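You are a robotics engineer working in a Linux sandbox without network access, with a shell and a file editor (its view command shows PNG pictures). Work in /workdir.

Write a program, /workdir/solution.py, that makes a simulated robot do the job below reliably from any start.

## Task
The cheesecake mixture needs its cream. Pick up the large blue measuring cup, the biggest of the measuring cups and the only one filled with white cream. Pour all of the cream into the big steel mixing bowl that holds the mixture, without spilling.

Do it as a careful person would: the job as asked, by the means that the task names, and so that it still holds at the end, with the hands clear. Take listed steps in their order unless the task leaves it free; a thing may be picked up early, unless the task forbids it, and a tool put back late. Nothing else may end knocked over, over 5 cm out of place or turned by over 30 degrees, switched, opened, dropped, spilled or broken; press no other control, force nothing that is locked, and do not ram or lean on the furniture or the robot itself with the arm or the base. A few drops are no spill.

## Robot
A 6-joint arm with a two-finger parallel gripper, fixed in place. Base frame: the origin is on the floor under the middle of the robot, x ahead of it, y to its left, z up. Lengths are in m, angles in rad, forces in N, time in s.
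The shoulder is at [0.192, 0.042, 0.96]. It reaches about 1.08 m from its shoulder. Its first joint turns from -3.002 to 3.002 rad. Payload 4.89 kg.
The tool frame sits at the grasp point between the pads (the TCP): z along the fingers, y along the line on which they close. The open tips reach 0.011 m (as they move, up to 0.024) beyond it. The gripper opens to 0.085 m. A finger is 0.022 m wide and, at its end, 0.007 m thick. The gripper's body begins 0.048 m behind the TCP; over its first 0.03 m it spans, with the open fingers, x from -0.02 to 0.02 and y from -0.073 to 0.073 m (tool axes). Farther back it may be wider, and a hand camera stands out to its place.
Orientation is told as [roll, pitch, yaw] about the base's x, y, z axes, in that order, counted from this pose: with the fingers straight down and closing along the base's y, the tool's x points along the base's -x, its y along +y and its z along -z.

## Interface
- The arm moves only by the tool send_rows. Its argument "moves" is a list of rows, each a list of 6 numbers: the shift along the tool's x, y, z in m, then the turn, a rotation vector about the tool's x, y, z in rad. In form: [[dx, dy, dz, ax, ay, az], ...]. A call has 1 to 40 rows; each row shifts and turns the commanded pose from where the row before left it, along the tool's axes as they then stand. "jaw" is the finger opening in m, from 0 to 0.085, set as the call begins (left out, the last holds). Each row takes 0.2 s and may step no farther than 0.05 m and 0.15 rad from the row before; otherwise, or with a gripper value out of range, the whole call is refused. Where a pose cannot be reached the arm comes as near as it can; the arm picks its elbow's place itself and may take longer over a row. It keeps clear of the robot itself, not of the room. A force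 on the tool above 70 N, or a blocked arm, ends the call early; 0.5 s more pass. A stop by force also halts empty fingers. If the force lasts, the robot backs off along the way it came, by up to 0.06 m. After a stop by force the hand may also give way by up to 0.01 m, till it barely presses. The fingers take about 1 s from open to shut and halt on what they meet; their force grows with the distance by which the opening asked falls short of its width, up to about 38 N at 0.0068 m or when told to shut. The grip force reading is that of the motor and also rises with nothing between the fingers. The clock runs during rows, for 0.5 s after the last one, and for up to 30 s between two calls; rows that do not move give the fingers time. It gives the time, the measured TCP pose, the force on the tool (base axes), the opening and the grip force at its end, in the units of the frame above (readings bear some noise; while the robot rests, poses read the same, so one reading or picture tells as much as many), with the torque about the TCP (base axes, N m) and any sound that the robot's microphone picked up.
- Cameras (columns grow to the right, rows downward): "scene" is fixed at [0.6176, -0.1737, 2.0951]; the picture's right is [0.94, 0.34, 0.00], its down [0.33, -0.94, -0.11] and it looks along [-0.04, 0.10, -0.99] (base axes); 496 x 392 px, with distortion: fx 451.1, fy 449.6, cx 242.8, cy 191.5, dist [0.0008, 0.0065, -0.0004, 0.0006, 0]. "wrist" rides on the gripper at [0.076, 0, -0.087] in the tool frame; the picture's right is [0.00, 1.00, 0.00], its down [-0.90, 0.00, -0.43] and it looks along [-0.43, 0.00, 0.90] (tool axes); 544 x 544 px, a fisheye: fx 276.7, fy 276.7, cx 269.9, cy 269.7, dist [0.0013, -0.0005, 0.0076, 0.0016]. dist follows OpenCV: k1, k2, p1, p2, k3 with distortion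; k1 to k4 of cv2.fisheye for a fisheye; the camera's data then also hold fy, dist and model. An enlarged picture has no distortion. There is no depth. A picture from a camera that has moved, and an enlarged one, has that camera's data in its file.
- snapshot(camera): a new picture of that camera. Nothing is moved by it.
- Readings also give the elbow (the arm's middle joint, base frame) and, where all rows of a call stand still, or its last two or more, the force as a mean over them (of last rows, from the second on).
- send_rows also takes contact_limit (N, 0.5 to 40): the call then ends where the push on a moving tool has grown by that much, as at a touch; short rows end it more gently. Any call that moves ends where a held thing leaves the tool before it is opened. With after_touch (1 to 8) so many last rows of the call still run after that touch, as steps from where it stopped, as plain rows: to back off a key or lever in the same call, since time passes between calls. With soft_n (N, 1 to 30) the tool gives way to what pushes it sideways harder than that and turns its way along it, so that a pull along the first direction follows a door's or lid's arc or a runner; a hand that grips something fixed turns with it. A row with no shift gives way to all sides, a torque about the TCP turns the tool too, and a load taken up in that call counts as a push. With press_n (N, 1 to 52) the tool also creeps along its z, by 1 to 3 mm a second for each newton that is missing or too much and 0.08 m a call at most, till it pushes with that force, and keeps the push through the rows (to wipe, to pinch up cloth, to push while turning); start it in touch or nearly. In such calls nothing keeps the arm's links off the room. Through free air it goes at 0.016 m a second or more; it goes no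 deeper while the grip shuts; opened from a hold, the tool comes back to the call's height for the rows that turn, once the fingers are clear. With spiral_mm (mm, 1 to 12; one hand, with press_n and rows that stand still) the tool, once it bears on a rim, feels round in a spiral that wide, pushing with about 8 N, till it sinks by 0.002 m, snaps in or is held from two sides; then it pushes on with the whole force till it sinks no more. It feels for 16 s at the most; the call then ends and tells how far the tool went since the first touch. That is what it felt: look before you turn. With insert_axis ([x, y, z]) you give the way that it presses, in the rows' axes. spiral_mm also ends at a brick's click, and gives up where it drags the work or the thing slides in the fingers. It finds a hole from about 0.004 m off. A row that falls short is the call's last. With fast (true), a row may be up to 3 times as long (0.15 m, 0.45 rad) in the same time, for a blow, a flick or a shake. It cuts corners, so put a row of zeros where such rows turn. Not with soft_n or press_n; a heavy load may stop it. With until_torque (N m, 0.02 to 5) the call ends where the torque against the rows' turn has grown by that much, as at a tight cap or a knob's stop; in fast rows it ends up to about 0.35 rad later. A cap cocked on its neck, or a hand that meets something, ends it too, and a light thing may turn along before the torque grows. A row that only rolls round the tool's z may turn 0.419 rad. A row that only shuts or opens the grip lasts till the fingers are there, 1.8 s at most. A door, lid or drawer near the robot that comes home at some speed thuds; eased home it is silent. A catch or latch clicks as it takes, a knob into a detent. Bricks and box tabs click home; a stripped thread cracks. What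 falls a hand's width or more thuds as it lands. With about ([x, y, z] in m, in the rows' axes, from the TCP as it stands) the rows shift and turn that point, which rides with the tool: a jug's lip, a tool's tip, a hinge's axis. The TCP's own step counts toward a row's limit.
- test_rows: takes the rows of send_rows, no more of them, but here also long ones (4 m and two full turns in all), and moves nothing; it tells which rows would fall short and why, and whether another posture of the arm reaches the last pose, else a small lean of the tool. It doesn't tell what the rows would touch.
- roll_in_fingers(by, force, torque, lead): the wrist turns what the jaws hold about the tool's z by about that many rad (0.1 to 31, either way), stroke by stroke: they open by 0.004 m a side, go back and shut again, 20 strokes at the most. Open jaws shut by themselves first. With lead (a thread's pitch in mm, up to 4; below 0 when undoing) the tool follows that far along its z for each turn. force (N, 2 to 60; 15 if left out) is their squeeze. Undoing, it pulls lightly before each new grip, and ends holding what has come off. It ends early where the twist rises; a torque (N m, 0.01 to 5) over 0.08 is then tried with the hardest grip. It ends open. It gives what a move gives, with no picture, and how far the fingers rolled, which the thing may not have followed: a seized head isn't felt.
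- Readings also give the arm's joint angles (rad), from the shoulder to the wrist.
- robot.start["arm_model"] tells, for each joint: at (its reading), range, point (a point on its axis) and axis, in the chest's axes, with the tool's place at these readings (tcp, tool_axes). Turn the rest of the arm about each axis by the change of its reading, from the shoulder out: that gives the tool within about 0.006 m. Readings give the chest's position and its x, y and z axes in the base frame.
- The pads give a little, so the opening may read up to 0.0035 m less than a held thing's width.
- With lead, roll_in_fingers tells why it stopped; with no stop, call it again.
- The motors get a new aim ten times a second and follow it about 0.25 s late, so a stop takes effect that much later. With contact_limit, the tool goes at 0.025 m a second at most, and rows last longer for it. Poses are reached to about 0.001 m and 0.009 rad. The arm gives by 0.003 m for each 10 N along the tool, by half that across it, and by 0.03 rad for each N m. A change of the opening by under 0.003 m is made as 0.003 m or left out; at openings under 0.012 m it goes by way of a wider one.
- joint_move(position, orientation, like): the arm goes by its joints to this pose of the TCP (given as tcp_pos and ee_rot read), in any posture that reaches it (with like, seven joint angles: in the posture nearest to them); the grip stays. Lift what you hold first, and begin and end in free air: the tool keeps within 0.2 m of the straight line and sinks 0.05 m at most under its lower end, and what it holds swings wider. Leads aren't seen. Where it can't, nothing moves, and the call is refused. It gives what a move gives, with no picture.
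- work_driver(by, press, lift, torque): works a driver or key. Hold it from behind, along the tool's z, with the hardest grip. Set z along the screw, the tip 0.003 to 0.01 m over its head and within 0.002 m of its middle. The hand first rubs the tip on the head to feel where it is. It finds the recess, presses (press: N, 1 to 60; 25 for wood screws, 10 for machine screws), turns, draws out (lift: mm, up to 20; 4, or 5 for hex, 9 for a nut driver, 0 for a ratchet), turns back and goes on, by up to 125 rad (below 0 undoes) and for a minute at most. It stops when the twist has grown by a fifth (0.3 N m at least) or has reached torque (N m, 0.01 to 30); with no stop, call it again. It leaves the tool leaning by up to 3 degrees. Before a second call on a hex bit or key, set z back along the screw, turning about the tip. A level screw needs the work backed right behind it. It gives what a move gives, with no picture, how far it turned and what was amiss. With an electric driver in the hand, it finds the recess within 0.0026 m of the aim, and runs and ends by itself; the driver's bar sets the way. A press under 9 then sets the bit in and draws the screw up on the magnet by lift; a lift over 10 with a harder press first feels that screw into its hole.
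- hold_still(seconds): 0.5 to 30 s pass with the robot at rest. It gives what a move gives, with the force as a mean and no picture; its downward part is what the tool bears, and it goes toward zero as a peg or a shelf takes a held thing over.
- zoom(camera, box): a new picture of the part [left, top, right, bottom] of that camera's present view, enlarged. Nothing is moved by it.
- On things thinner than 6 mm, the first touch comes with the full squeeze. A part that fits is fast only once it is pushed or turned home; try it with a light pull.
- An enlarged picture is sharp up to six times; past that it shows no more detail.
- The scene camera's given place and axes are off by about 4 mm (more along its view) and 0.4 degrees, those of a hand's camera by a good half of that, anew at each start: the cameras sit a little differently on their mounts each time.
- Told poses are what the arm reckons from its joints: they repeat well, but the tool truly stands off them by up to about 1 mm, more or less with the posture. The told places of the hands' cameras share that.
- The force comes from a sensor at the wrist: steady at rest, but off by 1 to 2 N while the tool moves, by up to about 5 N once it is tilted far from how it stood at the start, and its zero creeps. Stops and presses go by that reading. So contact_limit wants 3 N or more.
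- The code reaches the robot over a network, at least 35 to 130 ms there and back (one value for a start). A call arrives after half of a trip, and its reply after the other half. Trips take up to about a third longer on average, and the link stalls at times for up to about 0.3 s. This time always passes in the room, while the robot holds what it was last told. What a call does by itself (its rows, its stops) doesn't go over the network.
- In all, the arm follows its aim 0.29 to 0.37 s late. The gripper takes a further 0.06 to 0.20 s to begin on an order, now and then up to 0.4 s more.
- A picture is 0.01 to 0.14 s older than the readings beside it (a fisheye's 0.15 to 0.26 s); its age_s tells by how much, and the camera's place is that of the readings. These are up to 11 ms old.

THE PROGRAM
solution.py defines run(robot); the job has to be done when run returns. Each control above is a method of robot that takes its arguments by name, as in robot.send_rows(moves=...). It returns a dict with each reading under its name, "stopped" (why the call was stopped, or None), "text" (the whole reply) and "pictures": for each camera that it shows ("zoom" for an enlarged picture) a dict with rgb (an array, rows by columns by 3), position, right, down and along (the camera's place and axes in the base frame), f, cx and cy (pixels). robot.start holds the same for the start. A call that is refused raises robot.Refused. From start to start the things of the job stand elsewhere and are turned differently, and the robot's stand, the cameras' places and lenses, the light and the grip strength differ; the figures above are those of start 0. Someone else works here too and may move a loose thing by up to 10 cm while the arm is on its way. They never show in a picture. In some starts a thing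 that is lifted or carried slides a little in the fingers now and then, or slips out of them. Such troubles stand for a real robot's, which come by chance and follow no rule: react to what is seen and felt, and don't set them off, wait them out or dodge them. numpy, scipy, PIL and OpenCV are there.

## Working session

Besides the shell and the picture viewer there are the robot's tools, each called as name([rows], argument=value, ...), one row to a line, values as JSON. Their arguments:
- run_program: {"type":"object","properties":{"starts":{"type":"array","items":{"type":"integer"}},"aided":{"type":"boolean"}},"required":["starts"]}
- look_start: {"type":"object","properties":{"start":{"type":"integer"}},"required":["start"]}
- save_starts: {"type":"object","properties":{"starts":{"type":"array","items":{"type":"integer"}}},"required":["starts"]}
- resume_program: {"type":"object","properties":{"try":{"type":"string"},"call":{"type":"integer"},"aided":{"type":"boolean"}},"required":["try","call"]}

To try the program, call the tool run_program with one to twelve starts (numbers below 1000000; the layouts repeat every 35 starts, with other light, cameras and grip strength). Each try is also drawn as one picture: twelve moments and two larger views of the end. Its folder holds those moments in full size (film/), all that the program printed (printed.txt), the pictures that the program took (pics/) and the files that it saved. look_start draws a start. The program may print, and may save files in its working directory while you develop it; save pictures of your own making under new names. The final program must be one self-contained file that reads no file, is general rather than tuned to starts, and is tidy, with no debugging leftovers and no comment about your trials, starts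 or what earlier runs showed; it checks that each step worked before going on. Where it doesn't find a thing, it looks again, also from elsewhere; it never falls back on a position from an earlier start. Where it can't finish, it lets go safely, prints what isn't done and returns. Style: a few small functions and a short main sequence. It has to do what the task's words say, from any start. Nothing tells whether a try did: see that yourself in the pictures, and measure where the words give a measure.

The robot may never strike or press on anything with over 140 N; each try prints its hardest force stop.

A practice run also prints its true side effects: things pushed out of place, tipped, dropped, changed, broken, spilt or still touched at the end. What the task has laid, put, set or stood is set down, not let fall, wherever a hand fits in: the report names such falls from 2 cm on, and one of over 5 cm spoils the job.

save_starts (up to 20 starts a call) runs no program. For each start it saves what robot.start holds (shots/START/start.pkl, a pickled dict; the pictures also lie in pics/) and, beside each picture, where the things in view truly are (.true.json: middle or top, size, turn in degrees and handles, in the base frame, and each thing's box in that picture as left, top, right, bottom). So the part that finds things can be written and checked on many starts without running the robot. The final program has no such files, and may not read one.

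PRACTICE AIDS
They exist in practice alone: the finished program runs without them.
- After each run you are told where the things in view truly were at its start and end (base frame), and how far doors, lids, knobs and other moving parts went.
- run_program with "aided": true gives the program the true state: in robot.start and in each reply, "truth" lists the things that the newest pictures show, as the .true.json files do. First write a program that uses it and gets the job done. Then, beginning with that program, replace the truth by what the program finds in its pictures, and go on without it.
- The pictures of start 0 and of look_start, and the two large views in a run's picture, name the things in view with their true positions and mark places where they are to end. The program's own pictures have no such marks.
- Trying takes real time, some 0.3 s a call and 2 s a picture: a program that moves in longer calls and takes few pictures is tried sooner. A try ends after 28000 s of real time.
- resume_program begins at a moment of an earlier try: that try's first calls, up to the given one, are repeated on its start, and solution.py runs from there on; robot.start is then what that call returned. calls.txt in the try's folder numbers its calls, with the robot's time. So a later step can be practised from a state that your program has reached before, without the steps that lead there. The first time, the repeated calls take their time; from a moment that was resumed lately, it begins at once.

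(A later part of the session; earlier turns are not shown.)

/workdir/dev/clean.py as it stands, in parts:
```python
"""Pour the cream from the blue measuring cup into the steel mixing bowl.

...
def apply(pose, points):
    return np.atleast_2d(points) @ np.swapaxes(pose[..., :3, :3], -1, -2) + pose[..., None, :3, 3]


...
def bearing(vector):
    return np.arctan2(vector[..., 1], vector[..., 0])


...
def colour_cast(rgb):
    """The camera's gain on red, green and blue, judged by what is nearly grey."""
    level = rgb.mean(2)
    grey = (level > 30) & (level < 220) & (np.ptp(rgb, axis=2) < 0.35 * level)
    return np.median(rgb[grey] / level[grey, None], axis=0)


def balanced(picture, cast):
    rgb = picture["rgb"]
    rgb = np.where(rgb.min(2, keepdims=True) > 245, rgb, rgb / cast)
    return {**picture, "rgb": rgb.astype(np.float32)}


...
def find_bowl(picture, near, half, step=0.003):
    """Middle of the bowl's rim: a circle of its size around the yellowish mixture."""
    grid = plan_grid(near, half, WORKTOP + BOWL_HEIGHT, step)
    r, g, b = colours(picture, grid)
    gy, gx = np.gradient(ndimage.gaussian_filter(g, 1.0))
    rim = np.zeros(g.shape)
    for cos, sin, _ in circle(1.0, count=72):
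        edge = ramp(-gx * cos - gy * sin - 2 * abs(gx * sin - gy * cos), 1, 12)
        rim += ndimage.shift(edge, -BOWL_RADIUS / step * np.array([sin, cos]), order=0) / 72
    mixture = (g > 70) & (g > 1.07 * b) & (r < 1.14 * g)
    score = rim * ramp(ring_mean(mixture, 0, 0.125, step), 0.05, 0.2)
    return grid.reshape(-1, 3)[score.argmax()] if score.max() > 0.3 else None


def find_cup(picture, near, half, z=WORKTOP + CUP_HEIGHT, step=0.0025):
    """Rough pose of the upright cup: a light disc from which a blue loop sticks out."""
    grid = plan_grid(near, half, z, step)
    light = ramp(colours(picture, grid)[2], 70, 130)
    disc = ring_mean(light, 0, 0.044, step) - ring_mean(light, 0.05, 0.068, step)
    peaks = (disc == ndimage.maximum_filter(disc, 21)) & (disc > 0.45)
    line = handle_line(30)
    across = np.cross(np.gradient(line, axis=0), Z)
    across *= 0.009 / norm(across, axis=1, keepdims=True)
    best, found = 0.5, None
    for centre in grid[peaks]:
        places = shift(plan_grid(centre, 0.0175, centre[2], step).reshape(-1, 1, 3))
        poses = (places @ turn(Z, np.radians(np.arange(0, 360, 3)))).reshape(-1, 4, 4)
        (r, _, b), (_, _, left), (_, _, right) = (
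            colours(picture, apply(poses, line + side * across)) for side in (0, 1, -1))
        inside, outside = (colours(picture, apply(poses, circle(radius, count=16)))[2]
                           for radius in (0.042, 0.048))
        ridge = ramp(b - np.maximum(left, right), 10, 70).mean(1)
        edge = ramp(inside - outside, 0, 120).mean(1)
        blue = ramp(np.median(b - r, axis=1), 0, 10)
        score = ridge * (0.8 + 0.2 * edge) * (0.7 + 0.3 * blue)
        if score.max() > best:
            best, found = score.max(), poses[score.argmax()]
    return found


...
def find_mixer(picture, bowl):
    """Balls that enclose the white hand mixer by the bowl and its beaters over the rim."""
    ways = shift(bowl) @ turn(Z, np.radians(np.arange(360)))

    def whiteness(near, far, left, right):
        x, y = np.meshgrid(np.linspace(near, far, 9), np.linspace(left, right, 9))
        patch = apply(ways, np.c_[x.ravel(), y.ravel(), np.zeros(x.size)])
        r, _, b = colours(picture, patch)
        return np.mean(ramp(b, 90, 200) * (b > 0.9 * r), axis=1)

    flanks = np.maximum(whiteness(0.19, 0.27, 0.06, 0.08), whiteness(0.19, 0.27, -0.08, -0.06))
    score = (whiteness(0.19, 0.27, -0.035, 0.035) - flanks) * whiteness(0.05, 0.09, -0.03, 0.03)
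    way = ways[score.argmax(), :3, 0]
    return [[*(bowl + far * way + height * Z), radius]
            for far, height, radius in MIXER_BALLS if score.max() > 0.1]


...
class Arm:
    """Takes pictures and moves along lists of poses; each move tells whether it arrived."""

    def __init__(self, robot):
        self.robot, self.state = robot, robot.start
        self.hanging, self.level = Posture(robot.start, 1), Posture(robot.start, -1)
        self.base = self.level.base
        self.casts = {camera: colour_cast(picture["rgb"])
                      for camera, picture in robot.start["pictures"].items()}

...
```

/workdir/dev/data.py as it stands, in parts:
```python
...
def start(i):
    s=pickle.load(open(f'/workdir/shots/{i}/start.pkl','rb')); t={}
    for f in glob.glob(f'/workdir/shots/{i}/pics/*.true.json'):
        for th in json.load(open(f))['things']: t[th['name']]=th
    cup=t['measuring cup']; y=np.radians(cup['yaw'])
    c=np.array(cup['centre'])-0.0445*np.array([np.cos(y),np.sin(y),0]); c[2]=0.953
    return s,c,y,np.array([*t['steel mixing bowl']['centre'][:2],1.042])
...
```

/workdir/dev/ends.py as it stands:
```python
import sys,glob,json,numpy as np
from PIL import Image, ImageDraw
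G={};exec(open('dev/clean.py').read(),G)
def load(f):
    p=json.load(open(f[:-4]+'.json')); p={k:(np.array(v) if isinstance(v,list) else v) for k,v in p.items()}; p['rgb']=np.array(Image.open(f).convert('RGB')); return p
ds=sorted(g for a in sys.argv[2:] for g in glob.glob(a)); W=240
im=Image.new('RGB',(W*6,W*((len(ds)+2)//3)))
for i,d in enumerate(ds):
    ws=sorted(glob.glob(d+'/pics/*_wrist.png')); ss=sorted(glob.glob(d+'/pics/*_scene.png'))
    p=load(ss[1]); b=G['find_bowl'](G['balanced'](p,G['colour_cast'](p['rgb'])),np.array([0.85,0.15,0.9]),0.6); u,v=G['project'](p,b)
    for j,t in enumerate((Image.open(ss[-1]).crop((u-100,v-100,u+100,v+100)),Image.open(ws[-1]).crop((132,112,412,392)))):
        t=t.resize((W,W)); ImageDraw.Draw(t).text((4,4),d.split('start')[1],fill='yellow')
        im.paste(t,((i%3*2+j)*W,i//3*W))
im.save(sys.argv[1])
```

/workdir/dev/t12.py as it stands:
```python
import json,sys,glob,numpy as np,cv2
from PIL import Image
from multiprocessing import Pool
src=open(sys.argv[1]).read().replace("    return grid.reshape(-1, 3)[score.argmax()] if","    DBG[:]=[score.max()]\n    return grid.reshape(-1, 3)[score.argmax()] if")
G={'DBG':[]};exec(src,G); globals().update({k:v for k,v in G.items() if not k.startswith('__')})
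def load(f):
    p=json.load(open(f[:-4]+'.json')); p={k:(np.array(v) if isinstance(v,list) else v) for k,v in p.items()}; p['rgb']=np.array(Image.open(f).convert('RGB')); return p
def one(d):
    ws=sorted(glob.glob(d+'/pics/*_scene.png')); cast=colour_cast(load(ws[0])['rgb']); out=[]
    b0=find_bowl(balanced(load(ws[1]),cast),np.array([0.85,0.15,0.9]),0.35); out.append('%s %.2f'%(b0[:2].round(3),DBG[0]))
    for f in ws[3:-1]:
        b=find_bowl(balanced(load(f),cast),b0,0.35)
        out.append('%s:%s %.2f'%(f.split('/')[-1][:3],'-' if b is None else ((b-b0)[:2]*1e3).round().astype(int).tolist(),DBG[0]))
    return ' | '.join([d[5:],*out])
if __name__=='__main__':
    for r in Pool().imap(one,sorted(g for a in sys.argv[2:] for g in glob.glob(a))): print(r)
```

save_starts(starts=[5060,5061,5062,5063,5064,5065,5066,5067,5068,5069,5070,5071,5072,5073,5074,5075,5076,5077,5078,5079])

```text
shots/5060: start.pkl, pics/000_scene.true.json, pics/000_wrist.true.json
shots/5061: start.pkl, pics/000_scene.true.json, pics/000_wrist.true.json
shots/5062: start.pkl, pics/000_scene.true.json, pics/000_wrist.true.json
shots/5063: start.pkl, pics/000_scene.true.json, pics/000_wrist.true.json
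shots/5064: start.pkl, pics/000_scene.true.json, pics/000_wrist.true.json
shots/5065: start.pkl, pics/000_scene.true.json, pics/000_wrist.true.json
shots/5066: start.pkl, pics/000_scene.true.json, pics/000_wrist.true.json
shots/5067: start.pkl, pics/000_scene.true.json, pics/000_wrist.true.json
shots/5068: start.pkl, pics/000_scene.true.json, pics/000_wrist.true.json
shots/5069: start.pkl, pics/000_scene.true.json, pics/000_wrist.true.json
shots/5070: start.pkl, pics/000_scene.true.json, pics/000_wrist.true.json
shots/5071: start.pkl, pics/000_scene.true.json, pics/000_wrist.true.json
shots/5072: start.pkl, pics/000_scene.true.json, pics/000_wrist.true.json
shots/5073: start.pkl, pics/000_scene.true.json, pics/000_wrist.true.json
shots/5074: start.pkl, pics/000_scene.true.json, pics/000_wrist.true.json
shots/5075: start.pkl, pics/000_scene.true.json, pics/000_wrist.true.json
shots/5076: start.pkl, pics/000_scene.true.json, pics/000_wrist.true.json
shots/5077: start.pkl, pics/000_scene.true.json, pics/000_wrist.true.json
shots/5078: start.pkl, pics/000_scene.true.json, pics/000_wrist.true.json
shots/5079: start.pkl, pics/000_scene.true.json, pics/000_wrist.true.json
```

save_starts(starts=[5080,5081,5082,5083,5084,5085,5086,5087,5088,5089,5090,5091,5092,5093,5094,5095,5096,5097,5098,5099])

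```text
shots/5080: start.pkl, pics/000_scene.true.json, pics/000_wrist.true.json
shots/5081: start.pkl, pics/000_scene.true.json, pics/000_wrist.true.json
shots/5082: start.pkl, pics/000_scene.true.json, pics/000_wrist.true.json
shots/5083: start.pkl, pics/000_scene.true.json, pics/000_wrist.true.json
shots/5084: start.pkl, pics/000_scene.true.json, pics/000_wrist.true.json
shots/5085: start.pkl, pics/000_scene.true.json, pics/000_wrist.true.json
shots/5086: start.pkl, pics/000_scene.true.json, pics/000_wrist.true.json
shots/5087: start.pkl, pics/000_scene.true.json, pics/000_wrist.true.json
shots/5088: start.pkl, pics/000_scene.true.json, pics/000_wrist.true.json
shots/5089: start.pkl, pics/000_scene.true.json, pics/000_wrist.true.json
shots/5090: start.pkl, pics/000_scene.true.json, pics/000_wrist.true.json
shots/5091: start.pkl, pics/000_scene.true.json, pics/000_wrist.true.json
shots/5092: start.pkl, pics/000_scene.true.json, pics/000_wrist.true.json
shots/5093: start.pkl, pics/000_scene.true.json, pics/000_wrist.true.json
shots/5094: start.pkl, pics/000_scene.true.json, pics/000_wrist.true.json
shots/5095: start.pkl, pics/000_scene.true.json, pics/000_wrist.true.json
shots/5096: start.pkl, pics/000_scene.true.json, pics/000_wrist.true.json
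shots/5097: start.pkl, pics/000_scene.true.json, pics/000_wrist.true.json
shots/5098: start.pkl, pics/000_scene.true.json, pics/000_wrist.true.json
shots/5099: start.pkl, pics/000_scene.true.json, pics/000_wrist.true.json
```

```bash
cd /workdir && python3 dev/ends.py dev/ends_022.png 'runs/022*'; head -c 400 shots/5000/pics/000_scene.true.json; echo; ls shots | wc -l; cat > dev/t13.py <<'E'
import json,sys,glob,pickle,numpy as np
from multiprocessing import Pool
src=open('dev/clean.py').read()
src=src.replace("    return grid.reshape(-1, 3)[score.argmax()] if","    DBG['bowl']=score.max(); DBG['bowl2']=score[norm(grid-grid.reshape(-1,3)[score.argmax()],axis=2)>0.04].max()\n    return grid.reshape(-1, 3)[score.argmax()] if")
src=src.replace("    return found\n","    DBG['cup']=best\n    return found\n").replace("    way = ways[","    DBG['mixer']=score.max()\n    way = ways[")
G={'DBG':{}};exec(src,G); globals().update({k:v for k,v in G.items() if not k.startswith('__')})
def one(d):
    st=pickle.load(open(d+'/start.pkl','rb')); p=st['pictures']['scene']; p=balanced(p,colour_cast(p['rgb']))
    T=json.load(open(d+'/pics/000_scene.true.json')); T=T if isinstance(T,list) else T['things']; T={t['name']:t for t in T}
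    near=np.array([0.85,0,0.9]); b=find_bowl(p,near,0.8); c=find_cup(p,near,0.8)
    tb=T.get('steel mixing bowl'); tc=T.get('measuring cup')
    eb=np.nan if b is None or not tb else norm((b-tb['centre'])[:2])*1e3
    ec=np.nan if c is None or not tc else norm((apply(c,np.array([0.0445,0,0]))[0]-tc['centre'])[:2])*1e3
    m=find_mixer(p,b) if b is not None else []
    em=np.degrees(bearing(np.array(m[-1][:3])-b))-110 if m else np.nan
    return d,[eb,DBG['bowl'],DBG['bowl2'],ec,DBG['cup'],em,DBG.get('mixer',0)]
if __name__=='__main__':
    R=Pool().map(one,sorted(g for a in sys.argv[1:] for g in glob.glob(a))); A=np.array([r[1] for r in R])
    np.set_printoptions(precision=2,suppress=True,linewidth=200); print(len(R),'bowl err,score,2nd | cup err,score | mixer err,score'); print(np.nanpercentile(A,[0,5,50,95,100],axis=0))
    for d,v in R:
        if not(v[0]<15 and v[1]>0.42 and v[3]<20 and abs(v[5])<8 and v[6]>0.15): print(d,np.array(v))
E
time OMP_NUM_THREADS=1 python3 dev/t13.py 'shots/50??'
```

```text
{"time_s": 0.0, "things": [{"name": "measuring cup", "centre": [0.835, -0.43, 0.928], "size": [0.179, 0.09, 0.055], "yaw": -2.0, "tilt": 0, "foot_top_z": [0.9, 0.955], "box": [351, 248, 407, 305]}, {"name": "steel mixing bowl", "centre": [0.773, 0.154, 0.973], "size": [0.285, 0.285, 0.139], "yaw": -90.0, "tilt": 0, "foot_top_z": [0.903, 1.042], "box": [143, 85, 253, 186]}]}
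135
100 bowl err,score,2nd | cup err,score | mixer err,score
[[ 1.    0.52  0.12  1.74  0.5   1.    0.29]
 [ 2.96  0.55  0.17  2.42  0.82  2.    0.34]
 [ 7.25  0.72  0.2   7.35  0.92  4.    0.54]
 [14.35  0.78  0.25 15.56  0.96  6.    0.71]
 [17.49  0.81  0.28 18.95  0.98  6.    0.78]]
shots/5016 [16.12  0.62  0.21 15.5   0.83  2.    0.62]
shots/5028 [15.52  0.57  0.2  14.92  0.92  2.    0.7 ]
shots/5052 [10.05  0.52  0.13   nan  0.5   4.    0.66]
shots/5092 [17.49  0.73  0.22 17.2   0.85  5.    0.57]
shots/5096 [17.    0.81  0.21 15.06  0.92  2.    0.53]
real	2m13.722s
user	3m53.057s
sys	0m23.442s
```

View /workdir/dev/ends_022.png

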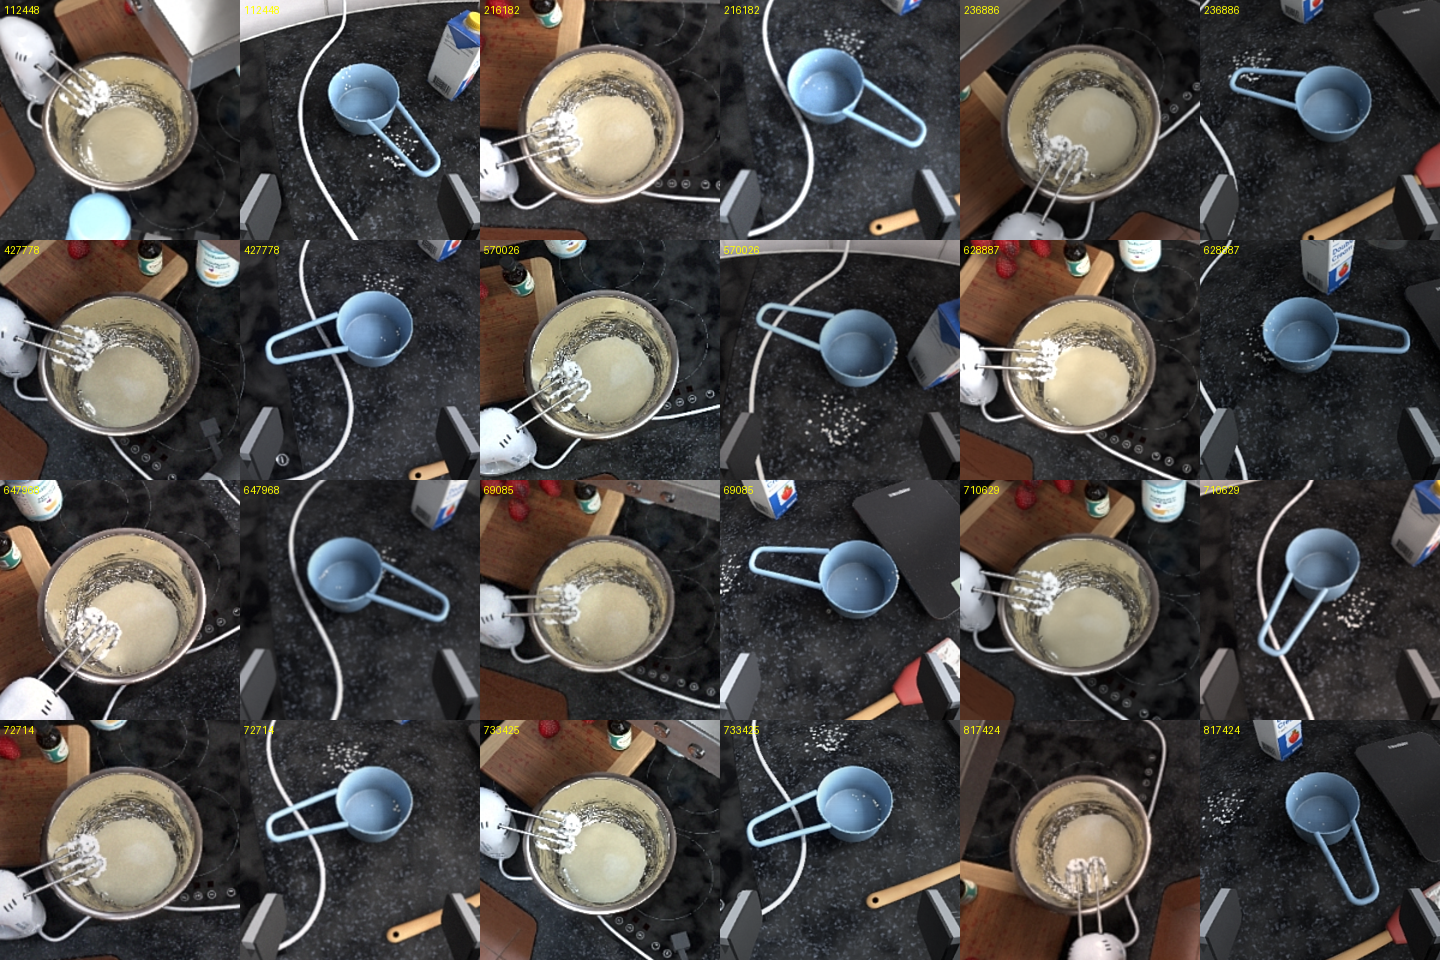

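run_program(starts=[5052,5092,5096,5016,5028])

```text
start 5052: the program ran to its end; ended at 188 s after 60 calls; force stops 0; side effects: none; picture: runs/028_start5052/film.png
truly, at the start (base frame, m): measuring cup middle [0.96, -0.139, 0.928], turned 19.0 degrees; steel mixing bowl middle [0.723, 0.254, 0.973], turned -90.0 degrees; cooker hood high fan button middle [0.667, 0.065, 1.63], slid to -0.0 (shut 0.0, open 0.002); cooker hood low fan button middle [0.667, 0.1, 1.63], slid to -0.0 (shut 0.0, open 0.002); cooker hood light button middle [0.667, 0.15, 1.63], slid to -0.0 (shut 0.0, open 0.002); beater middle [0.656, 0.359, 1.057], turned 19.0 degrees; hob minus key middle [0.644, 0.07, 0.903], slid to -0.0 (shut 0.0, open 0.002); hob plus key middle [0.644, 0.042, 0.903], slid to -0.0 (shut 0.0, open 0.002); back right ring key middle [0.644, 0.107, 0.903], slid to -0.0 (shut 0.0, open 0.002); hob power key middle [0.644, 0.005, 0.903], slid to -0.0 (shut 0.0, open 0.002); front right ring key middle [0.644, 0.133, 0.903], slid to -0.0 (shut 0.0, open 0.002); back left ring key middle [0.644, 0.159, 0.903], slid to -0.0 (shut 0.0, open 0.002); beater middle [0.69, 0.371, 1.057], turned 19.0 degrees
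truly, at the end (base frame, m): measuring cup middle [0.779, -0.165, 0.928], turned 70.0 degrees; steel mixing bowl middle [0.723, 0.254, 0.973], turned -90.0 degrees; hob minus key middle [0.644, 0.07, 0.903], slid to -0.0 (shut 0.0, open 0.002); hob plus key middle [0.644, 0.042, 0.903], slid to -0.0 (shut 0.0, open 0.002); back right ring key middle [0.644, 0.107, 0.903], slid to -0.0 (shut 0.0, open 0.002); hob power key middle [0.644, 0.005, 0.903], slid to -0.0 (shut 0.0, open 0.002); front right ring key middle [0.644, 0.133, 0.903], slid to -0.0 (shut 0.0, open 0.002); back left ring key middle [0.644, 0.159, 0.903], slid to -0.0 (shut 0.0, open 0.002); front left ring key middle [0.644, 0.185, 0.903], slid to -0.0 (shut 0.0, open 0.002); beater middle [0.656, 0.359, 1.057], turned 19.0 degrees; beater middle [0.69, 0.371, 1.057], turned 19.0 degrees; mixer cord middle [0.78, 0.034, 0.909]
truly, parts that move: cooker hood high fan button slides from 0 (shut) to 2 (open) mm: -0 at the start, -0 to -0 on the way, -0 at the end; cooker hood low fan button slides from 0 (shut) to 2 (open) mm: -0 at the start, -0 to -0 on the way, -0 at the end; cooker hood light button slides from 0 (shut) to 2 (open) mm: -0 at the start, -0 to -0 on the way, -0 at the end; hob minus key slides from 0 (shut) to 2 (open) mm: -0 at the start, -0 to -0 on the way, -0 at the end; hob plus key slides from 0 (shut) to 2 (open) mm: -0 at the start, -0 to -0 on the way, -0 at the end; back right ring key slides from 0 (shut) to 2 (open) mm: -0 at the start, -0 to -0 on the way, -0 at the end; hob power key slides from 0 (shut) to 2 (open) mm: -0 at the start, -0 to -0 on the way, -0 at the end; front right ring key slides from 0 (shut) to 2 (open) mm: -0 at the start, -0 to -0 on the way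, -0 at the end
The cream is in the bowl and the cup stands on the worktop.

start 5092: the program ran to its end; ended at 137 s after 42 calls; force stops 0; side effects: none; picture: runs/028_start5092/film.png
truly, at the start (base frame, m): measuring cup middle [0.816, -0.226, 0.928], turned 139.0 degrees; steel mixing bowl middle [0.773, 0.154, 0.973], turned -90.0 degrees
truly, at the end (base frame, m): measuring cup middle [0.823, -0.218, 0.928], turned 131.0 degrees; steel mixing bowl middle [0.773, 0.154, 0.973], turned -90.0 degrees; hob power key middle [0.694, -0.095, 0.903], slid to -0.0 (shut 0.0, open 0.002); hob plus key middle [0.694, -0.058, 0.903], slid to -0.0 (shut 0.0, open 0.002); hob minus key middle [0.694, -0.03, 0.903], slid to -0.0 (shut 0.0, open 0.002); back right ring key middle [0.694, 0.007, 0.903], slid to -0.0 (shut 0.0, open 0.002); front right ring key middle [0.694, 0.033, 0.903], slid to -0.0 (shut 0.0, open 0.002)
truly, parts that move: hob power key slides from 0 (shut) to 2 (open) mm: -0 at the start, -0 to -0 on the way, -0 at the end; hob plus key slides from 0 (shut) to 2 (open) mm: -0 at the start, -0 to -0 on the way, -0 at the end; hob minus key slides from 0 (shut) to 2 (open) mm: -0 at the start, -0 to -0 on the way, -0 at the end; back right ring key slides from 0 (shut) to 2 (open) mm: -0 at the start, -0 to -0 on the way, -0 at the end; front right ring key slides from 0 (shut) to 2 (open) mm: -0 at the start, -0 to -0 on the way, -0 at the end; cooker hood low fan button slides from 0 (shut) to 2 (open) mm: -0 at the start, -0 to -0 on the way, -0 at the end; cooker hood high fan button slides from 0 (shut) to 2 (open) mm: -0 at the start, -0 to -0 on the way, -0 at the end; cooker hood light button slides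 from 0 (shut) to 2 (open) mm: -0 at the start, -0 to -0 on the way, -0 at the end
The cream is in the bowl and the cup stands on the worktop.

start 5096: the program ran to its end; ended at 134 s after 42 calls; force stops 0; side effects: none; picture: runs/028_start5096/film.png
truly, at the start (base frame, m): measuring cup middle [0.888, -0.335, 0.928], turned 177.0 degrees; steel mixing bowl middle [0.822, 0.154, 0.973], turned -90.0 degrees
truly, at the end (base frame, m): measuring cup middle [0.867, -0.337, 0.928], turned 172.0 degrees; steel mixing bowl middle [0.822, 0.154, 0.973], turned -90.0 degrees
truly, parts that move: cooker hood low fan button slides from 0 (shut) to 2 (open) mm: -0 at the start, -0 to -0 on the way, -0 at the end; cooker hood high fan button slides from 0 (shut) to 2 (open) mm: -0 at the start, -0 to -0 on the way, -0 at the end; cooker hood light button slides from 0 (shut) to 2 (open) mm: -0 at the start, -0 to -0 on the way, -0 at the end; back right ring key slides from 0 (shut) to 2 (open) mm: -0 at the start, -0 to -0 on the way, -0 at the end; hob minus key slides from 0 (shut) to 2 (open) mm: -0 at the start, -0 to -0 on the way, -0 at the end; hob plus key slides from 0 (shut) to 2 (open) mm: -0 at the start, -0 to -0 on the way, -0 at the end; hob power key slides from 0 (shut) to 2 (open) mm: -0 at the start, -0 to -0 on the way, -0 at the end; kitchen scale tare button slides from 0 (shut) to 2 (open) mm: -0 at the start, -0 to -0 on the way, -0 at the end
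The cream is in the bowl and the cup stands on the worktop.

start 5016: the program ran to its end; ended at 182 s after 58 calls; force stops 0; side effects: none; picture: runs/028_start5016/film.png
truly, at the start (base frame, m): measuring cup middle [0.96, -0.138, 0.928], turned 35.0 degrees; steel mixing bowl middle [0.723, 0.254, 0.973], turned -90.0 degrees
truly, at the end (base frame, m): measuring cup middle [0.924, -0.125, 0.928], turned 88.0 degrees; steel mixing bowl middle [0.723, 0.254, 0.973], turned -90.0 degrees; silicone spatula middle [0.59, -0.28, 0.906], turned -90.0 degrees; hob power key middle [0.644, 0.005, 0.903], slid to -0.0 (shut 0.0, open 0.002); hob plus key middle [0.644, 0.042, 0.903], slid to -0.0 (shut 0.0, open 0.002); top baking drawer middle [0.495, -0.135, 0.756], slid to 0.0 (shut 0.0, open 0.38); hob minus key middle [0.644, 0.07, 0.903], slid to -0.0 (shut 0.0, open 0.002); back right ring key middle [0.644, 0.107, 0.903], slid to -0.0 (shut 0.0, open 0.002)
truly, parts that move: hob power key slides from 0 (shut) to 2 (open) mm: -0 at the start, -0 to -0 on the way, -0 at the end; hob plus key slides from 0 (shut) to 2 (open) mm: -0 at the start, -0 to -0 on the way, -0 at the end; top baking drawer slides from 0 (shut) to 380 (open) mm: 0 at the start, 0 to 0 on the way, 0 at the end; hob minus key slides from 0 (shut) to 2 (open) mm: -0 at the start, -0 to -0 on the way, -0 at the end; back right ring key slides from 0 (shut) to 2 (open) mm: -0 at the start, -0 to -0 on the way, -0 at the end; front right ring key slides from 0 (shut) to 2 (open) mm: -0 at the start, -0 to -0 on the way, -0 at the end; back left ring key slides from 0 (shut) to 2 (open) mm: -0 at the start, -0 to -0 on the way, -0 at the end; dial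 turns from 0 (shut) to 355 (open) degrees: 0 at the start, 0 to 0 on the way, 0 at the end
The cream is in the bowl and the cup stands on the worktop.

start 5028: the program ran to its end; ended at 197 s after 62 calls; force stops 0; side effects: none; picture: runs/028_start5028/film.png
truly, at the start (base frame, m): measuring cup middle [0.949, -0.234, 0.928], turned 7.0 degrees; steel mixing bowl middle [0.873, 0.154, 0.973], turned -90.0 degrees
truly, at the end (base frame, m): measuring cup middle [0.82, -0.223, 0.928], turned 85.0 degrees; steel mixing bowl middle [0.873, 0.154, 0.973], turned -90.0 degrees
truly, parts that move: hob power key slides from 0 (shut) to 2 (open) mm: -0 at the start, -0 to -0 on the way, -0 at the end; hob plus key slides from 0 (shut) to 2 (open) mm: -0 at the start, -0 to -0 on the way, -0 at the end; hob minus key slides from 0 (shut) to 2 (open) mm: -0 at the start, -0 to -0 on the way, -0 at the end; back right ring key slides from 0 (shut) to 2 (open) mm: -0 at the start, -0 to -0 on the way, -0 at the end; front right ring key slides from 0 (shut) to 2 (open) mm: -0 at the start, -0 to -0 on the way, -0 at the end; back left ring key slides from 0 (shut) to 2 (open) mm: -0 at the start, -0 to -0 on the way, -0 at the end; front left ring key slides from 0 (shut) to 2 (open) mm: -0 at the start, -0 to -0 on the way, -0 at the end; top baking drawer slides from 0 (shut) to 380 (open) mm: 0 at the start, 0 to 0 on the way, 0 at the end
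Trying again: the bowl has been moved.
The cream is in the bowl and the cup stands on the worktop.
```

run_program(starts=[781026,610523,491096,892111,360972,534686,672247,520418,415405,344479,285620,27226])

```text
start 781026: the program ran to its end; ended at 136 s after 42 calls; force stops 0; side effects: none; picture: runs/029_start781026/film.png
truly, at the start (base frame, m): measuring cup middle [0.935, -0.248, 0.928], turned 176.0 degrees; steel mixing bowl middle [0.823, 0.204, 0.973], turned -90.0 degrees; beater middle [0.756, 0.309, 1.057], turned 19.0 degrees
truly, at the end (base frame, m): measuring cup middle [0.942, -0.258, 0.928], turned -176.0 degrees; steel mixing bowl middle [0.823, 0.204, 0.973], turned -90.0 degrees; back right ring key middle [0.744, 0.057, 0.903], slid to -0.0 (shut 0.0, open 0.002); front right ring key middle [0.744, 0.083, 0.903], slid to -0.0 (shut 0.0, open 0.002); back left ring key middle [0.744, 0.109, 0.903], slid to -0.0 (shut 0.0, open 0.002); hob minus key middle [0.744, 0.02, 0.903], slid to -0.0 (shut 0.0, open 0.002); beater middle [0.756, 0.309, 1.057], turned 19.0 degrees; front left ring key middle [0.744, 0.135, 0.903], slid to -0.0 (shut 0.0, open 0.002); hob plus key middle [0.744, -0.008, 0.903], slid to -0.0 (shut 0.0, open 0.002); hob power key middle [0.744, -0.045, 0.903], slid to -0.0 (shut 0.0, open 0.002); beater middle [0.79, 0.321, 1.057], turned 19.0 degrees
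truly, parts that move: back right ring key slides from 0 (shut) to 2 (open) mm: -0 at the start, -0 to -0 on the way, -0 at the end; front right ring key slides from 0 (shut) to 2 (open) mm: -0 at the start, -0 to -0 on the way, -0 at the end; back left ring key slides from 0 (shut) to 2 (open) mm: -0 at the start, -0 to -0 on the way, -0 at the end; hob minus key slides from 0 (shut) to 2 (open) mm: -0 at the start, -0 to -0 on the way, -0 at the end; front left ring key slides from 0 (shut) to 2 (open) mm: -0 at the start, -0 to -0 on the way, -0 at the end; hob plus key slides from 0 (shut) to 2 (open) mm: -0 at the start, -0 to -0 on the way, -0 at the end; hob power key slides from 0 (shut) to 2 (open) mm: -0 at the start, -0 to -0 on the way, -0 at the end; cooker hood high fan button slides from 0 (shut) to 2 (open) mm: -0 at the start, -0 to -0 on the way, -0 at the end
The cream is in the bowl and the cup stands on the worktop.

start 610523: the program ran to its end; ended at 174 s after 58 calls; force stops 0; side effects: none; picture: runs/029_start610523/film.png
truly, at the start (base frame, m): measuring cup middle [0.882, -0.306, 0.928], turned -42.0 degrees; steel mixing bowl middle [0.873, 0.154, 0.973], turned -90.0 degrees
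truly, at the end (base frame, m): measuring cup middle [0.836, -0.313, 0.928], turned -106.0 degrees; steel mixing bowl middle [0.873, 0.154, 0.973], turned -90.0 degrees
truly, parts that move: hob power key slides from 0 (shut) to 2 (open) mm: -0 at the start, -0 to -0 on the way, -0 at the end; hob plus key slides from 0 (shut) to 2 (open) mm: -0 at the start, -0 to -0 on the way, -0 at the end; hob minus key slides from 0 (shut) to 2 (open) mm: -0 at the start, -0 to -0 on the way, -0 at the end; back right ring key slides from 0 (shut) to 2 (open) mm: -0 at the start, -0 to -0 on the way, -0 at the end; front right ring key slides from 0 (shut) to 2 (open) mm: -0 at the start, -0 to -0 on the way, -0 at the end; back left ring key slides from 0 (shut) to 2 (open) mm: -0 at the start, -0 to -0 on the way, -0 at the end; top baking drawer slides from 0 (shut) to 380 (open) mm: 0 at the start, 0 to 0 on the way, 0 at the end; kitchen scale tare button slides from 0 (shut) to 2 (open) mm: -0 at the start, -0 to -0 on the way, -0 at the end
The cream is in the bowl and the cup stands on the worktop.

start 491096: the program ran to its end; ended at 183 s after 58 calls; force stops 0; side effects: none; picture: runs/029_start491096/film.png
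truly, at the start (base frame, m): measuring cup middle [0.96, -0.138, 0.928], turned 35.0 degrees; steel mixing bowl middle [0.723, 0.254, 0.973], turned -90.0 degrees
truly, at the end (base frame, m): measuring cup middle [0.937, -0.123, 0.928], turned 74.0 degrees; steel mixing bowl middle [0.723, 0.254, 0.973], turned -90.0 degrees; silicone spatula middle [0.59, -0.28, 0.906], turned -90.0 degrees; hob power key middle [0.644, 0.005, 0.903], slid to -0.0 (shut 0.0, open 0.002); hob plus key middle [0.644, 0.042, 0.903], slid to -0.0 (shut 0.0, open 0.002); hob minus key middle [0.644, 0.07, 0.903], slid to -0.0 (shut 0.0, open 0.002); top baking drawer middle [0.495, -0.135, 0.756], slid to 0.0 (shut 0.0, open 0.38); back right ring key middle [0.644, 0.107, 0.903], slid to -0.0 (shut 0.0, open 0.002)
truly, parts that move: hob power key slides from 0 (shut) to 2 (open) mm: -0 at the start, -0 to -0 on the way, -0 at the end; hob plus key slides from 0 (shut) to 2 (open) mm: -0 at the start, -0 to -0 on the way, -0 at the end; hob minus key slides from 0 (shut) to 2 (open) mm: -0 at the start, -0 to -0 on the way, -0 at the end; top baking drawer slides from 0 (shut) to 380 (open) mm: 0 at the start, 0 to 0 on the way, 0 at the end; back right ring key slides from 0 (shut) to 2 (open) mm: -0 at the start, -0 to -0 on the way, -0 at the end; front right ring key slides from 0 (shut) to 2 (open) mm: -0 at the start, -0 to -0 on the way, -0 at the end; back left ring key slides from 0 (shut) to 2 (open) mm: -0 at the start, -0 to -0 on the way, -0 at the end; cooker hood high fan button slides from 0 (shut) to 2 (open) mm: -0 at the start, -0 to -0 on the way, -0 at the end
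The cream is in the bowl and the cup stands on the worktop.

start 892111: the program ran to its end; ended at 143 s after 42 calls; force stops 0; side effects: none; picture: runs/029_start892111/film.png
truly, at the start (base frame, m): measuring cup middle [0.828, -0.27, 0.928], turned 163.0 degrees; steel mixing bowl middle [0.773, 0.104, 0.973], turned -90.0 degrees
truly, at the end (base frame, m): measuring cup middle [0.838, -0.271, 0.928], turned 160.0 degrees; steel mixing bowl middle [0.773, 0.104, 0.973], turned -90.0 degrees
truly, parts that move: cooker hood light button slides from 0 (shut) to 2 (open) mm: -0 at the start, -0 to -0 on the way, -0 at the end; cooker hood low fan button slides from 0 (shut) to 2 (open) mm: -0 at the start, -0 to -0 on the way, -0 at the end; cooker hood high fan button slides from 0 (shut) to 2 (open) mm: -0 at the start, -0 to -0 on the way, -0 at the end; front right ring key slides from 0 (shut) to 2 (open) mm: -0 at the start, -0 to -0 on the way, -0 at the end; back right ring key slides from 0 (shut) to 2 (open) mm: -0 at the start, -0 to -0 on the way, -0 at the end; hob minus key slides from 0 (shut) to 2 (open) mm: -0 at the start, -0 to -0 on the way, -0 at the end; hob plus key slides from 0 (shut) to 2 (open) mm: -0 at the start, -0 to -0 on the way, -0 at the end; hob power key slides from 0 (shut) to 2 (open) mm: -0 at the start, -0 to -0 on the way, -0 at the end
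The cream is in the bowl and the cup stands on the worktop.

start 360972: the program ran to its end; ended at 138 s after 42 calls; force stops 0; side effects: none; picture: runs/029_start360972/film.png
truly, at the start (base frame, m): measuring cup middle [0.816, -0.226, 0.928], turned 139.0 degrees; steel mixing bowl middle [0.773, 0.154, 0.973], turned -90.0 degrees; beater middle [0.706, 0.259, 1.057], turned 19.0 degrees; beater middle [0.74, 0.271, 1.057], turned 19.0 degrees; cooker hood light button middle [0.717, 0.05, 1.63], slid to -0.0 (shut 0.0, open 0.002); beater eject button middle [0.663, 0.435, 1.062], slid to -0.0 (shut 0.0, open 0.005)
truly, at the end (base frame, m): measuring cup middle [0.826, -0.221, 0.928], turned 136.0 degrees; steel mixing bowl middle [0.773, 0.154, 0.973], turned -90.0 degrees; beater middle [0.706, 0.259, 1.057], turned 19.0 degrees; beater middle [0.74, 0.271, 1.057], turned 19.0 degrees; front left ring key middle [0.694, 0.085, 0.903], slid to -0.0 (shut 0.0, open 0.002); back left ring key middle [0.694, 0.059, 0.903], slid to -0.0 (shut 0.0, open 0.002); front right ring key middle [0.694, 0.033, 0.903], slid to -0.0 (shut 0.0, open 0.002); back right ring key middle [0.694, 0.007, 0.903], slid to -0.0 (shut 0.0, open 0.002); hand mixer middle [0.683, 0.378, 1.002], turned -71.0 degrees; hob minus key middle [0.694, -0.03, 0.903], slid to -0.0 (shut 0.0, open 0.002); beater eject button middle [0.663, 0.435, 1.062], slid to -0.0 (shut 0.0, open 0.005); hob plus key middle [0.694, -0.058, 0.903], slid to -0.0 (shut 0.0, open 0.002); hob power key middle [0.694, -0.095, 0.903], slid to -0.0 (shut 0.0, open 0.002)
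truly, parts that move: cooker hood light button slides from 0 (shut) to 2 (open) mm: -0 at the start, -0 to -0 on the way, -0 at the end; beater eject button slides from 0 (shut) to 5 (open) mm: -0 at the start, -0 to -0 on the way, -0 at the end; front right ring key slides from 0 (shut) to 2 (open) mm: -0 at the start, -0 to -0 on the way, -0 at the end; back right ring key slides from 0 (shut) to 2 (open) mm: -0 at the start, -0 to -0 on the way, -0 at the end; hob minus key slides from 0 (shut) to 2 (open) mm: -0 at the start, -0 to -0 on the way, -0 at the end; hob plus key slides from 0 (shut) to 2 (open) mm: -0 at the start, -0 to -0 on the way, -0 at the end; hob power key slides from 0 (shut) to 2 (open) mm: -0 at the start, -0 to -0 on the way, -0 at the end; cooker hood low fan button slides from 0 (shut) to 2 (open) mm: -0 at the start, -0 to -0 on the way, -0 at the end
The cream is in the bowl and the cup stands on the worktop.

start 534686: the program ran to its end; ended at 139 s after 42 calls; force stops 0; side effects: none; picture: runs/029_start534686/film.png
truly, at the start (base frame, m): measuring cup middle [0.852, -0.156, 0.928], turned 93.0 degrees; steel mixing bowl middle [0.823, 0.204, 0.973], turned -90.0 degrees
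truly, at the end (base frame, m): measuring cup middle [0.86, -0.158, 0.928], turned 86.0 degrees; steel mixing bowl middle [0.823, 0.204, 0.973], turned -90.0 degrees; hob power key middle [0.744, -0.045, 0.903], slid to -0.0 (shut 0.0, open 0.002); hob plus key middle [0.744, -0.008, 0.903], slid to -0.0 (shut 0.0, open 0.002); hob minus key middle [0.744, 0.02, 0.903], slid to -0.0 (shut 0.0, open 0.002); silicone spatula middle [0.69, -0.33, 0.906], turned -90.0 degrees; back right ring key middle [0.744, 0.057, 0.903], slid to -0.0 (shut 0.0, open 0.002); top baking drawer middle [0.595, -0.185, 0.756], slid to 0.0 (shut 0.0, open 0.38); front right ring key middle [0.744, 0.083, 0.903], slid to -0.0 (shut 0.0, open 0.002)
truly, parts that move: hob power key slides from 0 (shut) to 2 (open) mm: -0 at the start, -0 to -0 on the way, -0 at the end; hob plus key slides from 0 (shut) to 2 (open) mm: -0 at the start, -0 to -0 on the way, -0 at the end; hob minus key slides from 0 (shut) to 2 (open) mm: -0 at the start, -0 to -0 on the way, -0 at the end; back right ring key slides from 0 (shut) to 2 (open) mm: -0 at the start, -0 to -0 on the way, -0 at the end; top baking drawer slides from 0 (shut) to 380 (open) mm: 0 at the start, 0 to 0 on the way, 0 at the end; front right ring key slides from 0 (shut) to 2 (open) mm: -0 at the start, -0 to -0 on the way, -0 at the end; cooker hood high fan button slides from 0 (shut) to 2 (open) mm: -0 at the start, -0 to -0 on the way, -0 at the end; cooker hood low fan button slides from 0 (shut) to 2 (open) mm: -0 at the start, -0 to -0 on the way, -0 at the end
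The cream is in the bowl and the cup stands on the worktop.

start 672247: the program ran to its end; ended at 135 s after 42 calls; force stops 0; side effects: none; picture: runs/029_start672247/film.png
truly, at the start (base frame, m): measuring cup middle [0.791, -0.248, 0.928], turned -80.0 degrees; steel mixing bowl middle [0.773, 0.204, 0.973], turned -90.0 degrees
truly, at the end (base frame, m): measuring cup middle [0.795, -0.244, 0.928], turned -75.0 degrees; steel mixing bowl middle [0.773, 0.204, 0.973], turned -90.0 degrees; hob power key middle [0.694, -0.045, 0.903], slid to -0.0 (shut 0.0, open 0.002); hob plus key middle [0.694, -0.008, 0.903], slid to -0.0 (shut 0.0, open 0.002); hob minus key middle [0.694, 0.02, 0.903], slid to -0.0 (shut 0.0, open 0.002); back right ring key middle [0.694, 0.057, 0.903], slid to -0.0 (shut 0.0, open 0.002); front right ring key middle [0.694, 0.083, 0.903], slid to -0.0 (shut 0.0, open 0.002); top baking drawer middle [0.545, -0.185, 0.756], slid to 0.0 (shut 0.0, open 0.38)
truly, parts that move: hob power key slides from 0 (shut) to 2 (open) mm: -0 at the start, -0 to -0 on the way, -0 at the end; hob plus key slides from 0 (shut) to 2 (open) mm: -0 at the start, -0 to -0 on the way, -0 at the end; hob minus key slides from 0 (shut) to 2 (open) mm: -0 at the start, -0 to -0 on the way, -0 at the end; back right ring key slides from 0 (shut) to 2 (open) mm: -0 at the start, -0 to -0 on the way, -0 at the end; top baking drawer slides from 0 (shut) to 380 (open) mm: 0 at the start, 0 to 0 on the way, 0 at the end; cooker hood high fan button slides from 0 (shut) to 2 (open) mm: -0 at the start, -0 to -0 on the way, -0 at the end; cooker hood low fan button slides from 0 (shut) to 2 (open) mm: -0 at the start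, -0 to -0 on the way, -0 at the end; cooker hood light button slides from 0 (shut) to 2 (open) mm: -0 at the start, -0 to -0 on the way, -0 at the end
The cream is in the bowl and the cup stands on the worktop.

start 520418: the program ran to its end; ended at 182 s after 58 calls; force stops 0; side effects: none; picture: runs/029_start520418/film.png
truly, at the start (base frame, m): measuring cup middle [0.847, -0.295, 0.928], turned 4.0 degrees; steel mixing bowl middle [0.773, 0.154, 0.973], turned -90.0 degrees
truly, at the end (base frame, m): measuring cup middle [0.812, -0.256, 0.928], turned 85.0 degrees; steel mixing bowl middle [0.773, 0.154, 0.973], turned -90.0 degrees
truly, parts that move: hob power key slides from 0 (shut) to 2 (open) mm: -0 at the start, -0 to -0 on the way, -0 at the end; hob plus key slides from 0 (shut) to 2 (open) mm: -0 at the start, -0 to -0 on the way, -0 at the end; hob minus key slides from 0 (shut) to 2 (open) mm: -0 at the start, -0 to -0 on the way, -0 at the end; back right ring key slides from 0 (shut) to 2 (open) mm: -0 at the start, -0 to -0 on the way, -0 at the end; front right ring key slides from 0 (shut) to 2 (open) mm: -0 at the start, -0 to -0 on the way, -0 at the end; kitchen scale tare button slides from 0 (shut) to 2 (open) mm: -0 at the start, -0 to -0 on the way, -0 at the end; back left ring key slides from 0 (shut) to 2 (open) mm: -0 at the start, -0 to -0 on the way, -0 at the end; cooker hood low fan button slides from 0 (shut) to 2 (open) mm: -0 at the start, -0 to -0 on the way, -0 at the end
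The cream is in the bowl and the cup stands on the worktop.

start 415405: the program ran to its end; ended at 184 s after 58 calls; force stops 0; side effects: none; picture: runs/029_start415405/film.png
truly, at the start (base frame, m): measuring cup middle [1.082, -0.234, 0.928], turned -4.0 degrees; steel mixing bowl middle [0.823, 0.204, 0.973], turned -90.0 degrees
truly, at the end (base frame, m): measuring cup middle [0.909, -0.246, 0.928], turned 42.0 degrees; steel mixing bowl middle [0.823, 0.204, 0.973], turned -90.0 degrees; hob power key middle [0.744, -0.045, 0.903], slid to -0.0 (shut 0.0, open 0.002); hob plus key middle [0.744, -0.008, 0.903], slid to -0.0 (shut 0.0, open 0.002); hob minus key middle [0.744, 0.02, 0.903], slid to -0.0 (shut 0.0, open 0.002); back right ring key middle [0.744, 0.057, 0.903], slid to -0.0 (shut 0.0, open 0.002)
truly, parts that move: hob power key slides from 0 (shut) to 2 (open) mm: -0 at the start, -0 to -0 on the way, -0 at the end; hob plus key slides from 0 (shut) to 2 (open) mm: -0 at the start, -0 to -0 on the way, -0 at the end; hob minus key slides from 0 (shut) to 2 (open) mm: -0 at the start, -0 to -0 on the way, -0 at the end; back right ring key slides from 0 (shut) to 2 (open) mm: -0 at the start, -0 to -0 on the way, -0 at the end; front right ring key slides from 0 (shut) to 2 (open) mm: -0 at the start, -0 to -0 on the way, -0 at the end; back left ring key slides from 0 (shut) to 2 (open) mm: -0 at the start, -0 to -0 on the way, -0 at the end; kitchen scale tare button slides from 0 (shut) to 2 (open) mm: -0 at the start, -0 to -0 on the way, -0 at the end; cooker hood high fan button slides from 0 (shut) to 2 (open) mm: -0 at the start, -0 to -0 on the way, -0 at the end
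The cream is in the bowl and the cup stands on the worktop.

start 344479: the program ran to its end; ended at 139 s after 42 calls; force stops 0; side effects: none; picture: runs/029_start344479/film.png
truly, at the start (base frame, m): measuring cup middle [0.87, -0.347, 0.928], turned 42.0 degrees; steel mixing bowl middle [0.822, 0.154, 0.973], turned -90.0 degrees
truly, at the end (base frame, m): measuring cup middle [0.873, -0.353, 0.928], turned 35.0 degrees; steel mixing bowl middle [0.822, 0.154, 0.973], turned -90.0 degrees
truly, parts that move: cooker hood low fan button slides from 0 (shut) to 2 (open) mm: -0 at the start, -0 to -0 on the way, -0 at the end; cooker hood high fan button slides from 0 (shut) to 2 (open) mm: -0 at the start, -0 to -0 on the way, -0 at the end; cooker hood light button slides from 0 (shut) to 2 (open) mm: -0 at the start, -0 to -0 on the way, -0 at the end; back right ring key slides from 0 (shut) to 2 (open) mm: -0 at the start, -0 to -0 on the way, -0 at the end; hob minus key slides from 0 (shut) to 2 (open) mm: -0 at the start, -0 to -0 on the way, -0 at the end; hob plus key slides from 0 (shut) to 2 (open) mm: -0 at the start, -0 to -0 on the way, -0 at the end; hob power key slides from 0 (shut) to 2 (open) mm: -0 at the start, -0 to -0 on the way, -0 at the end; kitchen scale tare button slides from 0 (shut) to 2 (open) mm: -0 at the start, -0 to -0 on the way, -0 at the end
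The cream is in the bowl and the cup stands on the worktop.

start 285620: the program ran to its end; ended at 187 s after 58 calls; force stops 0; side effects: none; picture: runs/029_start285620/film.png
truly, at the start (base frame, m): measuring cup middle [1.001, -0.285, 0.928], turned 4.0 degrees; steel mixing bowl middle [0.773, 0.154, 0.973], turned -90.0 degrees
truly, at the end (base frame, m): measuring cup middle [0.816, -0.283, 0.928], turned 59.0 degrees; steel mixing bowl middle [0.773, 0.154, 0.973], turned -90.0 degrees; beater middle [0.706, 0.259, 1.057], turned 19.0 degrees; beater eject button middle [0.663, 0.435, 1.062], slid to -0.0 (shut 0.0, open 0.005); hand mixer middle [0.683, 0.378, 1.002], turned -71.0 degrees; beater middle [0.74, 0.271, 1.057], turned 19.0 degrees
truly, parts that move: hob power key slides from 0 (shut) to 2 (open) mm: -0 at the start, -0 to -0 on the way, -0 at the end; hob plus key slides from 0 (shut) to 2 (open) mm: -0 at the start, -0 to -0 on the way, -0 at the end; hob minus key slides from 0 (shut) to 2 (open) mm: -0 at the start, -0 to -0 on the way, -0 at the end; back right ring key slides from 0 (shut) to 2 (open) mm: -0 at the start, -0 to -0 on the way, -0 at the end; front right ring key slides from 0 (shut) to 2 (open) mm: -0 at the start, -0 to -0 on the way, -0 at the end; kitchen scale tare button slides from 0 (shut) to 2 (open) mm: -0 at the start, -0 to -0 on the way, -0 at the end; cooker hood low fan button slides from 0 (shut) to 2 (open) mm: -0 at the start, -0 to -0 on the way, -0 at the end; cooker hood high fan button slides from 0 (shut) to 2 (open) mm: -0 at the start, -0 to -0 on the way, -0 at the end
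The cream is in the bowl and the cup stands on the worktop.

start 27226: the program ran to its end; ended at 133 s after 42 calls; force stops 0; side effects: none; picture: runs/029_start27226/film.png
truly, at the start (base frame, m): measuring cup middle [0.828, -0.27, 0.928], turned 163.0 degrees; steel mixing bowl middle [0.772, 0.104, 0.973], turned -90.0 degrees; beater middle [0.706, 0.209, 1.057], turned 19.0 degrees
truly, at the end (base frame, m): measuring cup middle [0.837, -0.276, 0.928], turned 166.0 degrees; steel mixing bowl middle [0.772, 0.104, 0.973], turned -90.0 degrees; beater middle [0.706, 0.209, 1.057], turned 19.0 degrees; front right ring key middle [0.694, -0.017, 0.903], slid to -0.0 (shut 0.0, open 0.002); back left ring key middle [0.694, 0.009, 0.903], slid to -0.0 (shut 0.0, open 0.002); back right ring key middle [0.694, -0.043, 0.903], slid to -0.0 (shut 0.0, open 0.002); front left ring key middle [0.694, 0.035, 0.903], slid to -0.0 (shut 0.0, open 0.002); hob minus key middle [0.694, -0.08, 0.903], slid to -0.0 (shut 0.0, open 0.002); hob plus key middle [0.694, -0.108, 0.903], slid to -0.0 (shut 0.0, open 0.002); hob power key middle [0.694, -0.145, 0.903], slid to -0.0 (shut 0.0, open 0.002); beater middle [0.74, 0.221, 1.057], turned 19.0 degrees
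truly, parts that move: front right ring key slides from 0 (shut) to 2 (open) mm: -0 at the start, -0 to -0 on the way, -0 at the end; back right ring key slides from 0 (shut) to 2 (open) mm: -0 at the start, -0 to -0 on the way, -0 at the end; hob minus key slides from 0 (shut) to 2 (open) mm: -0 at the start, -0 to -0 on the way, -0 at the end; hob plus key slides from 0 (shut) to 2 (open) mm: -0 at the start, -0 to -0 on the way, -0 at the end; hob power key slides from 0 (shut) to 2 (open) mm: -0 at the start, -0 to -0 on the way, -0 at the end; cooker hood light button slides from 0 (shut) to 2 (open) mm: -0 at the start, -0 to -0 on the way, -0 at the end; cooker hood low fan button slides from 0 (shut) to 2 (open) mm: -0 at the start, -0 to -0 on the way, -0 at the end; cooker hood high fan button slides from 0 (shut) to 2 (open) mm: -0 at the start, -0 to -0 on the way, -0 at the end
The cream is in the bowl and the cup stands on the worktop.
```

```bash
cd /workdir && python3 dev/t12.py dev/clean.py 'runs/028*' 'runs/029*' 'runs/021*' 'runs/022*' > dev/t12.txt; grep 5028 dev/t12.txt; echo; grep -E ':- |[0-9]{2}[],] *-?[0-9]*\]? ?0\.[0-4]| 0\.[23][0-9]( |$)' dev/t12.txt | grep -v 5028 | cut -c1-170 | head -8; python3 dev/ends.py dev/ends_029.png 'runs/028*' 'runs/029*'; python3 -c "
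from PIL import Image; import glob
i=Image.open('dev/ends_029.png'); i.resize((1020,1020)).save('dev/ends_029s.png')
f=sorted(glob.glob('runs/028_start5028/pics/*_scene.png')); print(f[1],f[3])
a,b=Image.open(f[1]),Image.open(f[3]);c=Image.new('RGB',(a.width*2,a.height));c.paste(a,(0,0));c.paste(b,(a.width,0));c.save('dev/cmp_b.png')"
```

```text
028_start5028 | [0.869 0.139] 0.56 | 009:[-8, -14] 0.39 | 014:[-2, -2] 0.49 | 040:[-2, -2] 0.57 | 051:[-2, -2] 0.56 | 052:[-2, -2] 0.57 | 055:[-2, -2] 0.57

028_start5052 | [0.722 0.244] 0.52 | 012:[-2, 1] 0.51 | 038:[-2, 1] 0.52 | 049:[-2, 1] 0.52 | 050:[-2, 1] 0.52 | 053:[-2, 1] 0.39
029_start285620 | [0.776 0.154] 0.54 | 009:[1, -2] 0.54 | 035:[1, -2] 0.54 | 046:[1, -2] 0.55 | 047:[1, -2] 0.55 | 050:[-2, -2] 0.39
029_start491096 | [0.716 0.25 ] 0.72 | 009:[1, -2] 0.72 | 034:[1, -2] 0.72 | 045:[1, -2] 0.72 | 046:[1, -2] 0.72 | 049:[-2, 1] 0.55
029_start781026 | [0.833 0.202] 0.63 | 012:[1, 1] 0.62 | 023:[1, 1] 0.61 | 024:[1, 1] 0.62 | 027:[-5, -11] 0.48
runs/028_start5028/pics/002_scene.png runs/028_start5028/pics/009_scene.png
```

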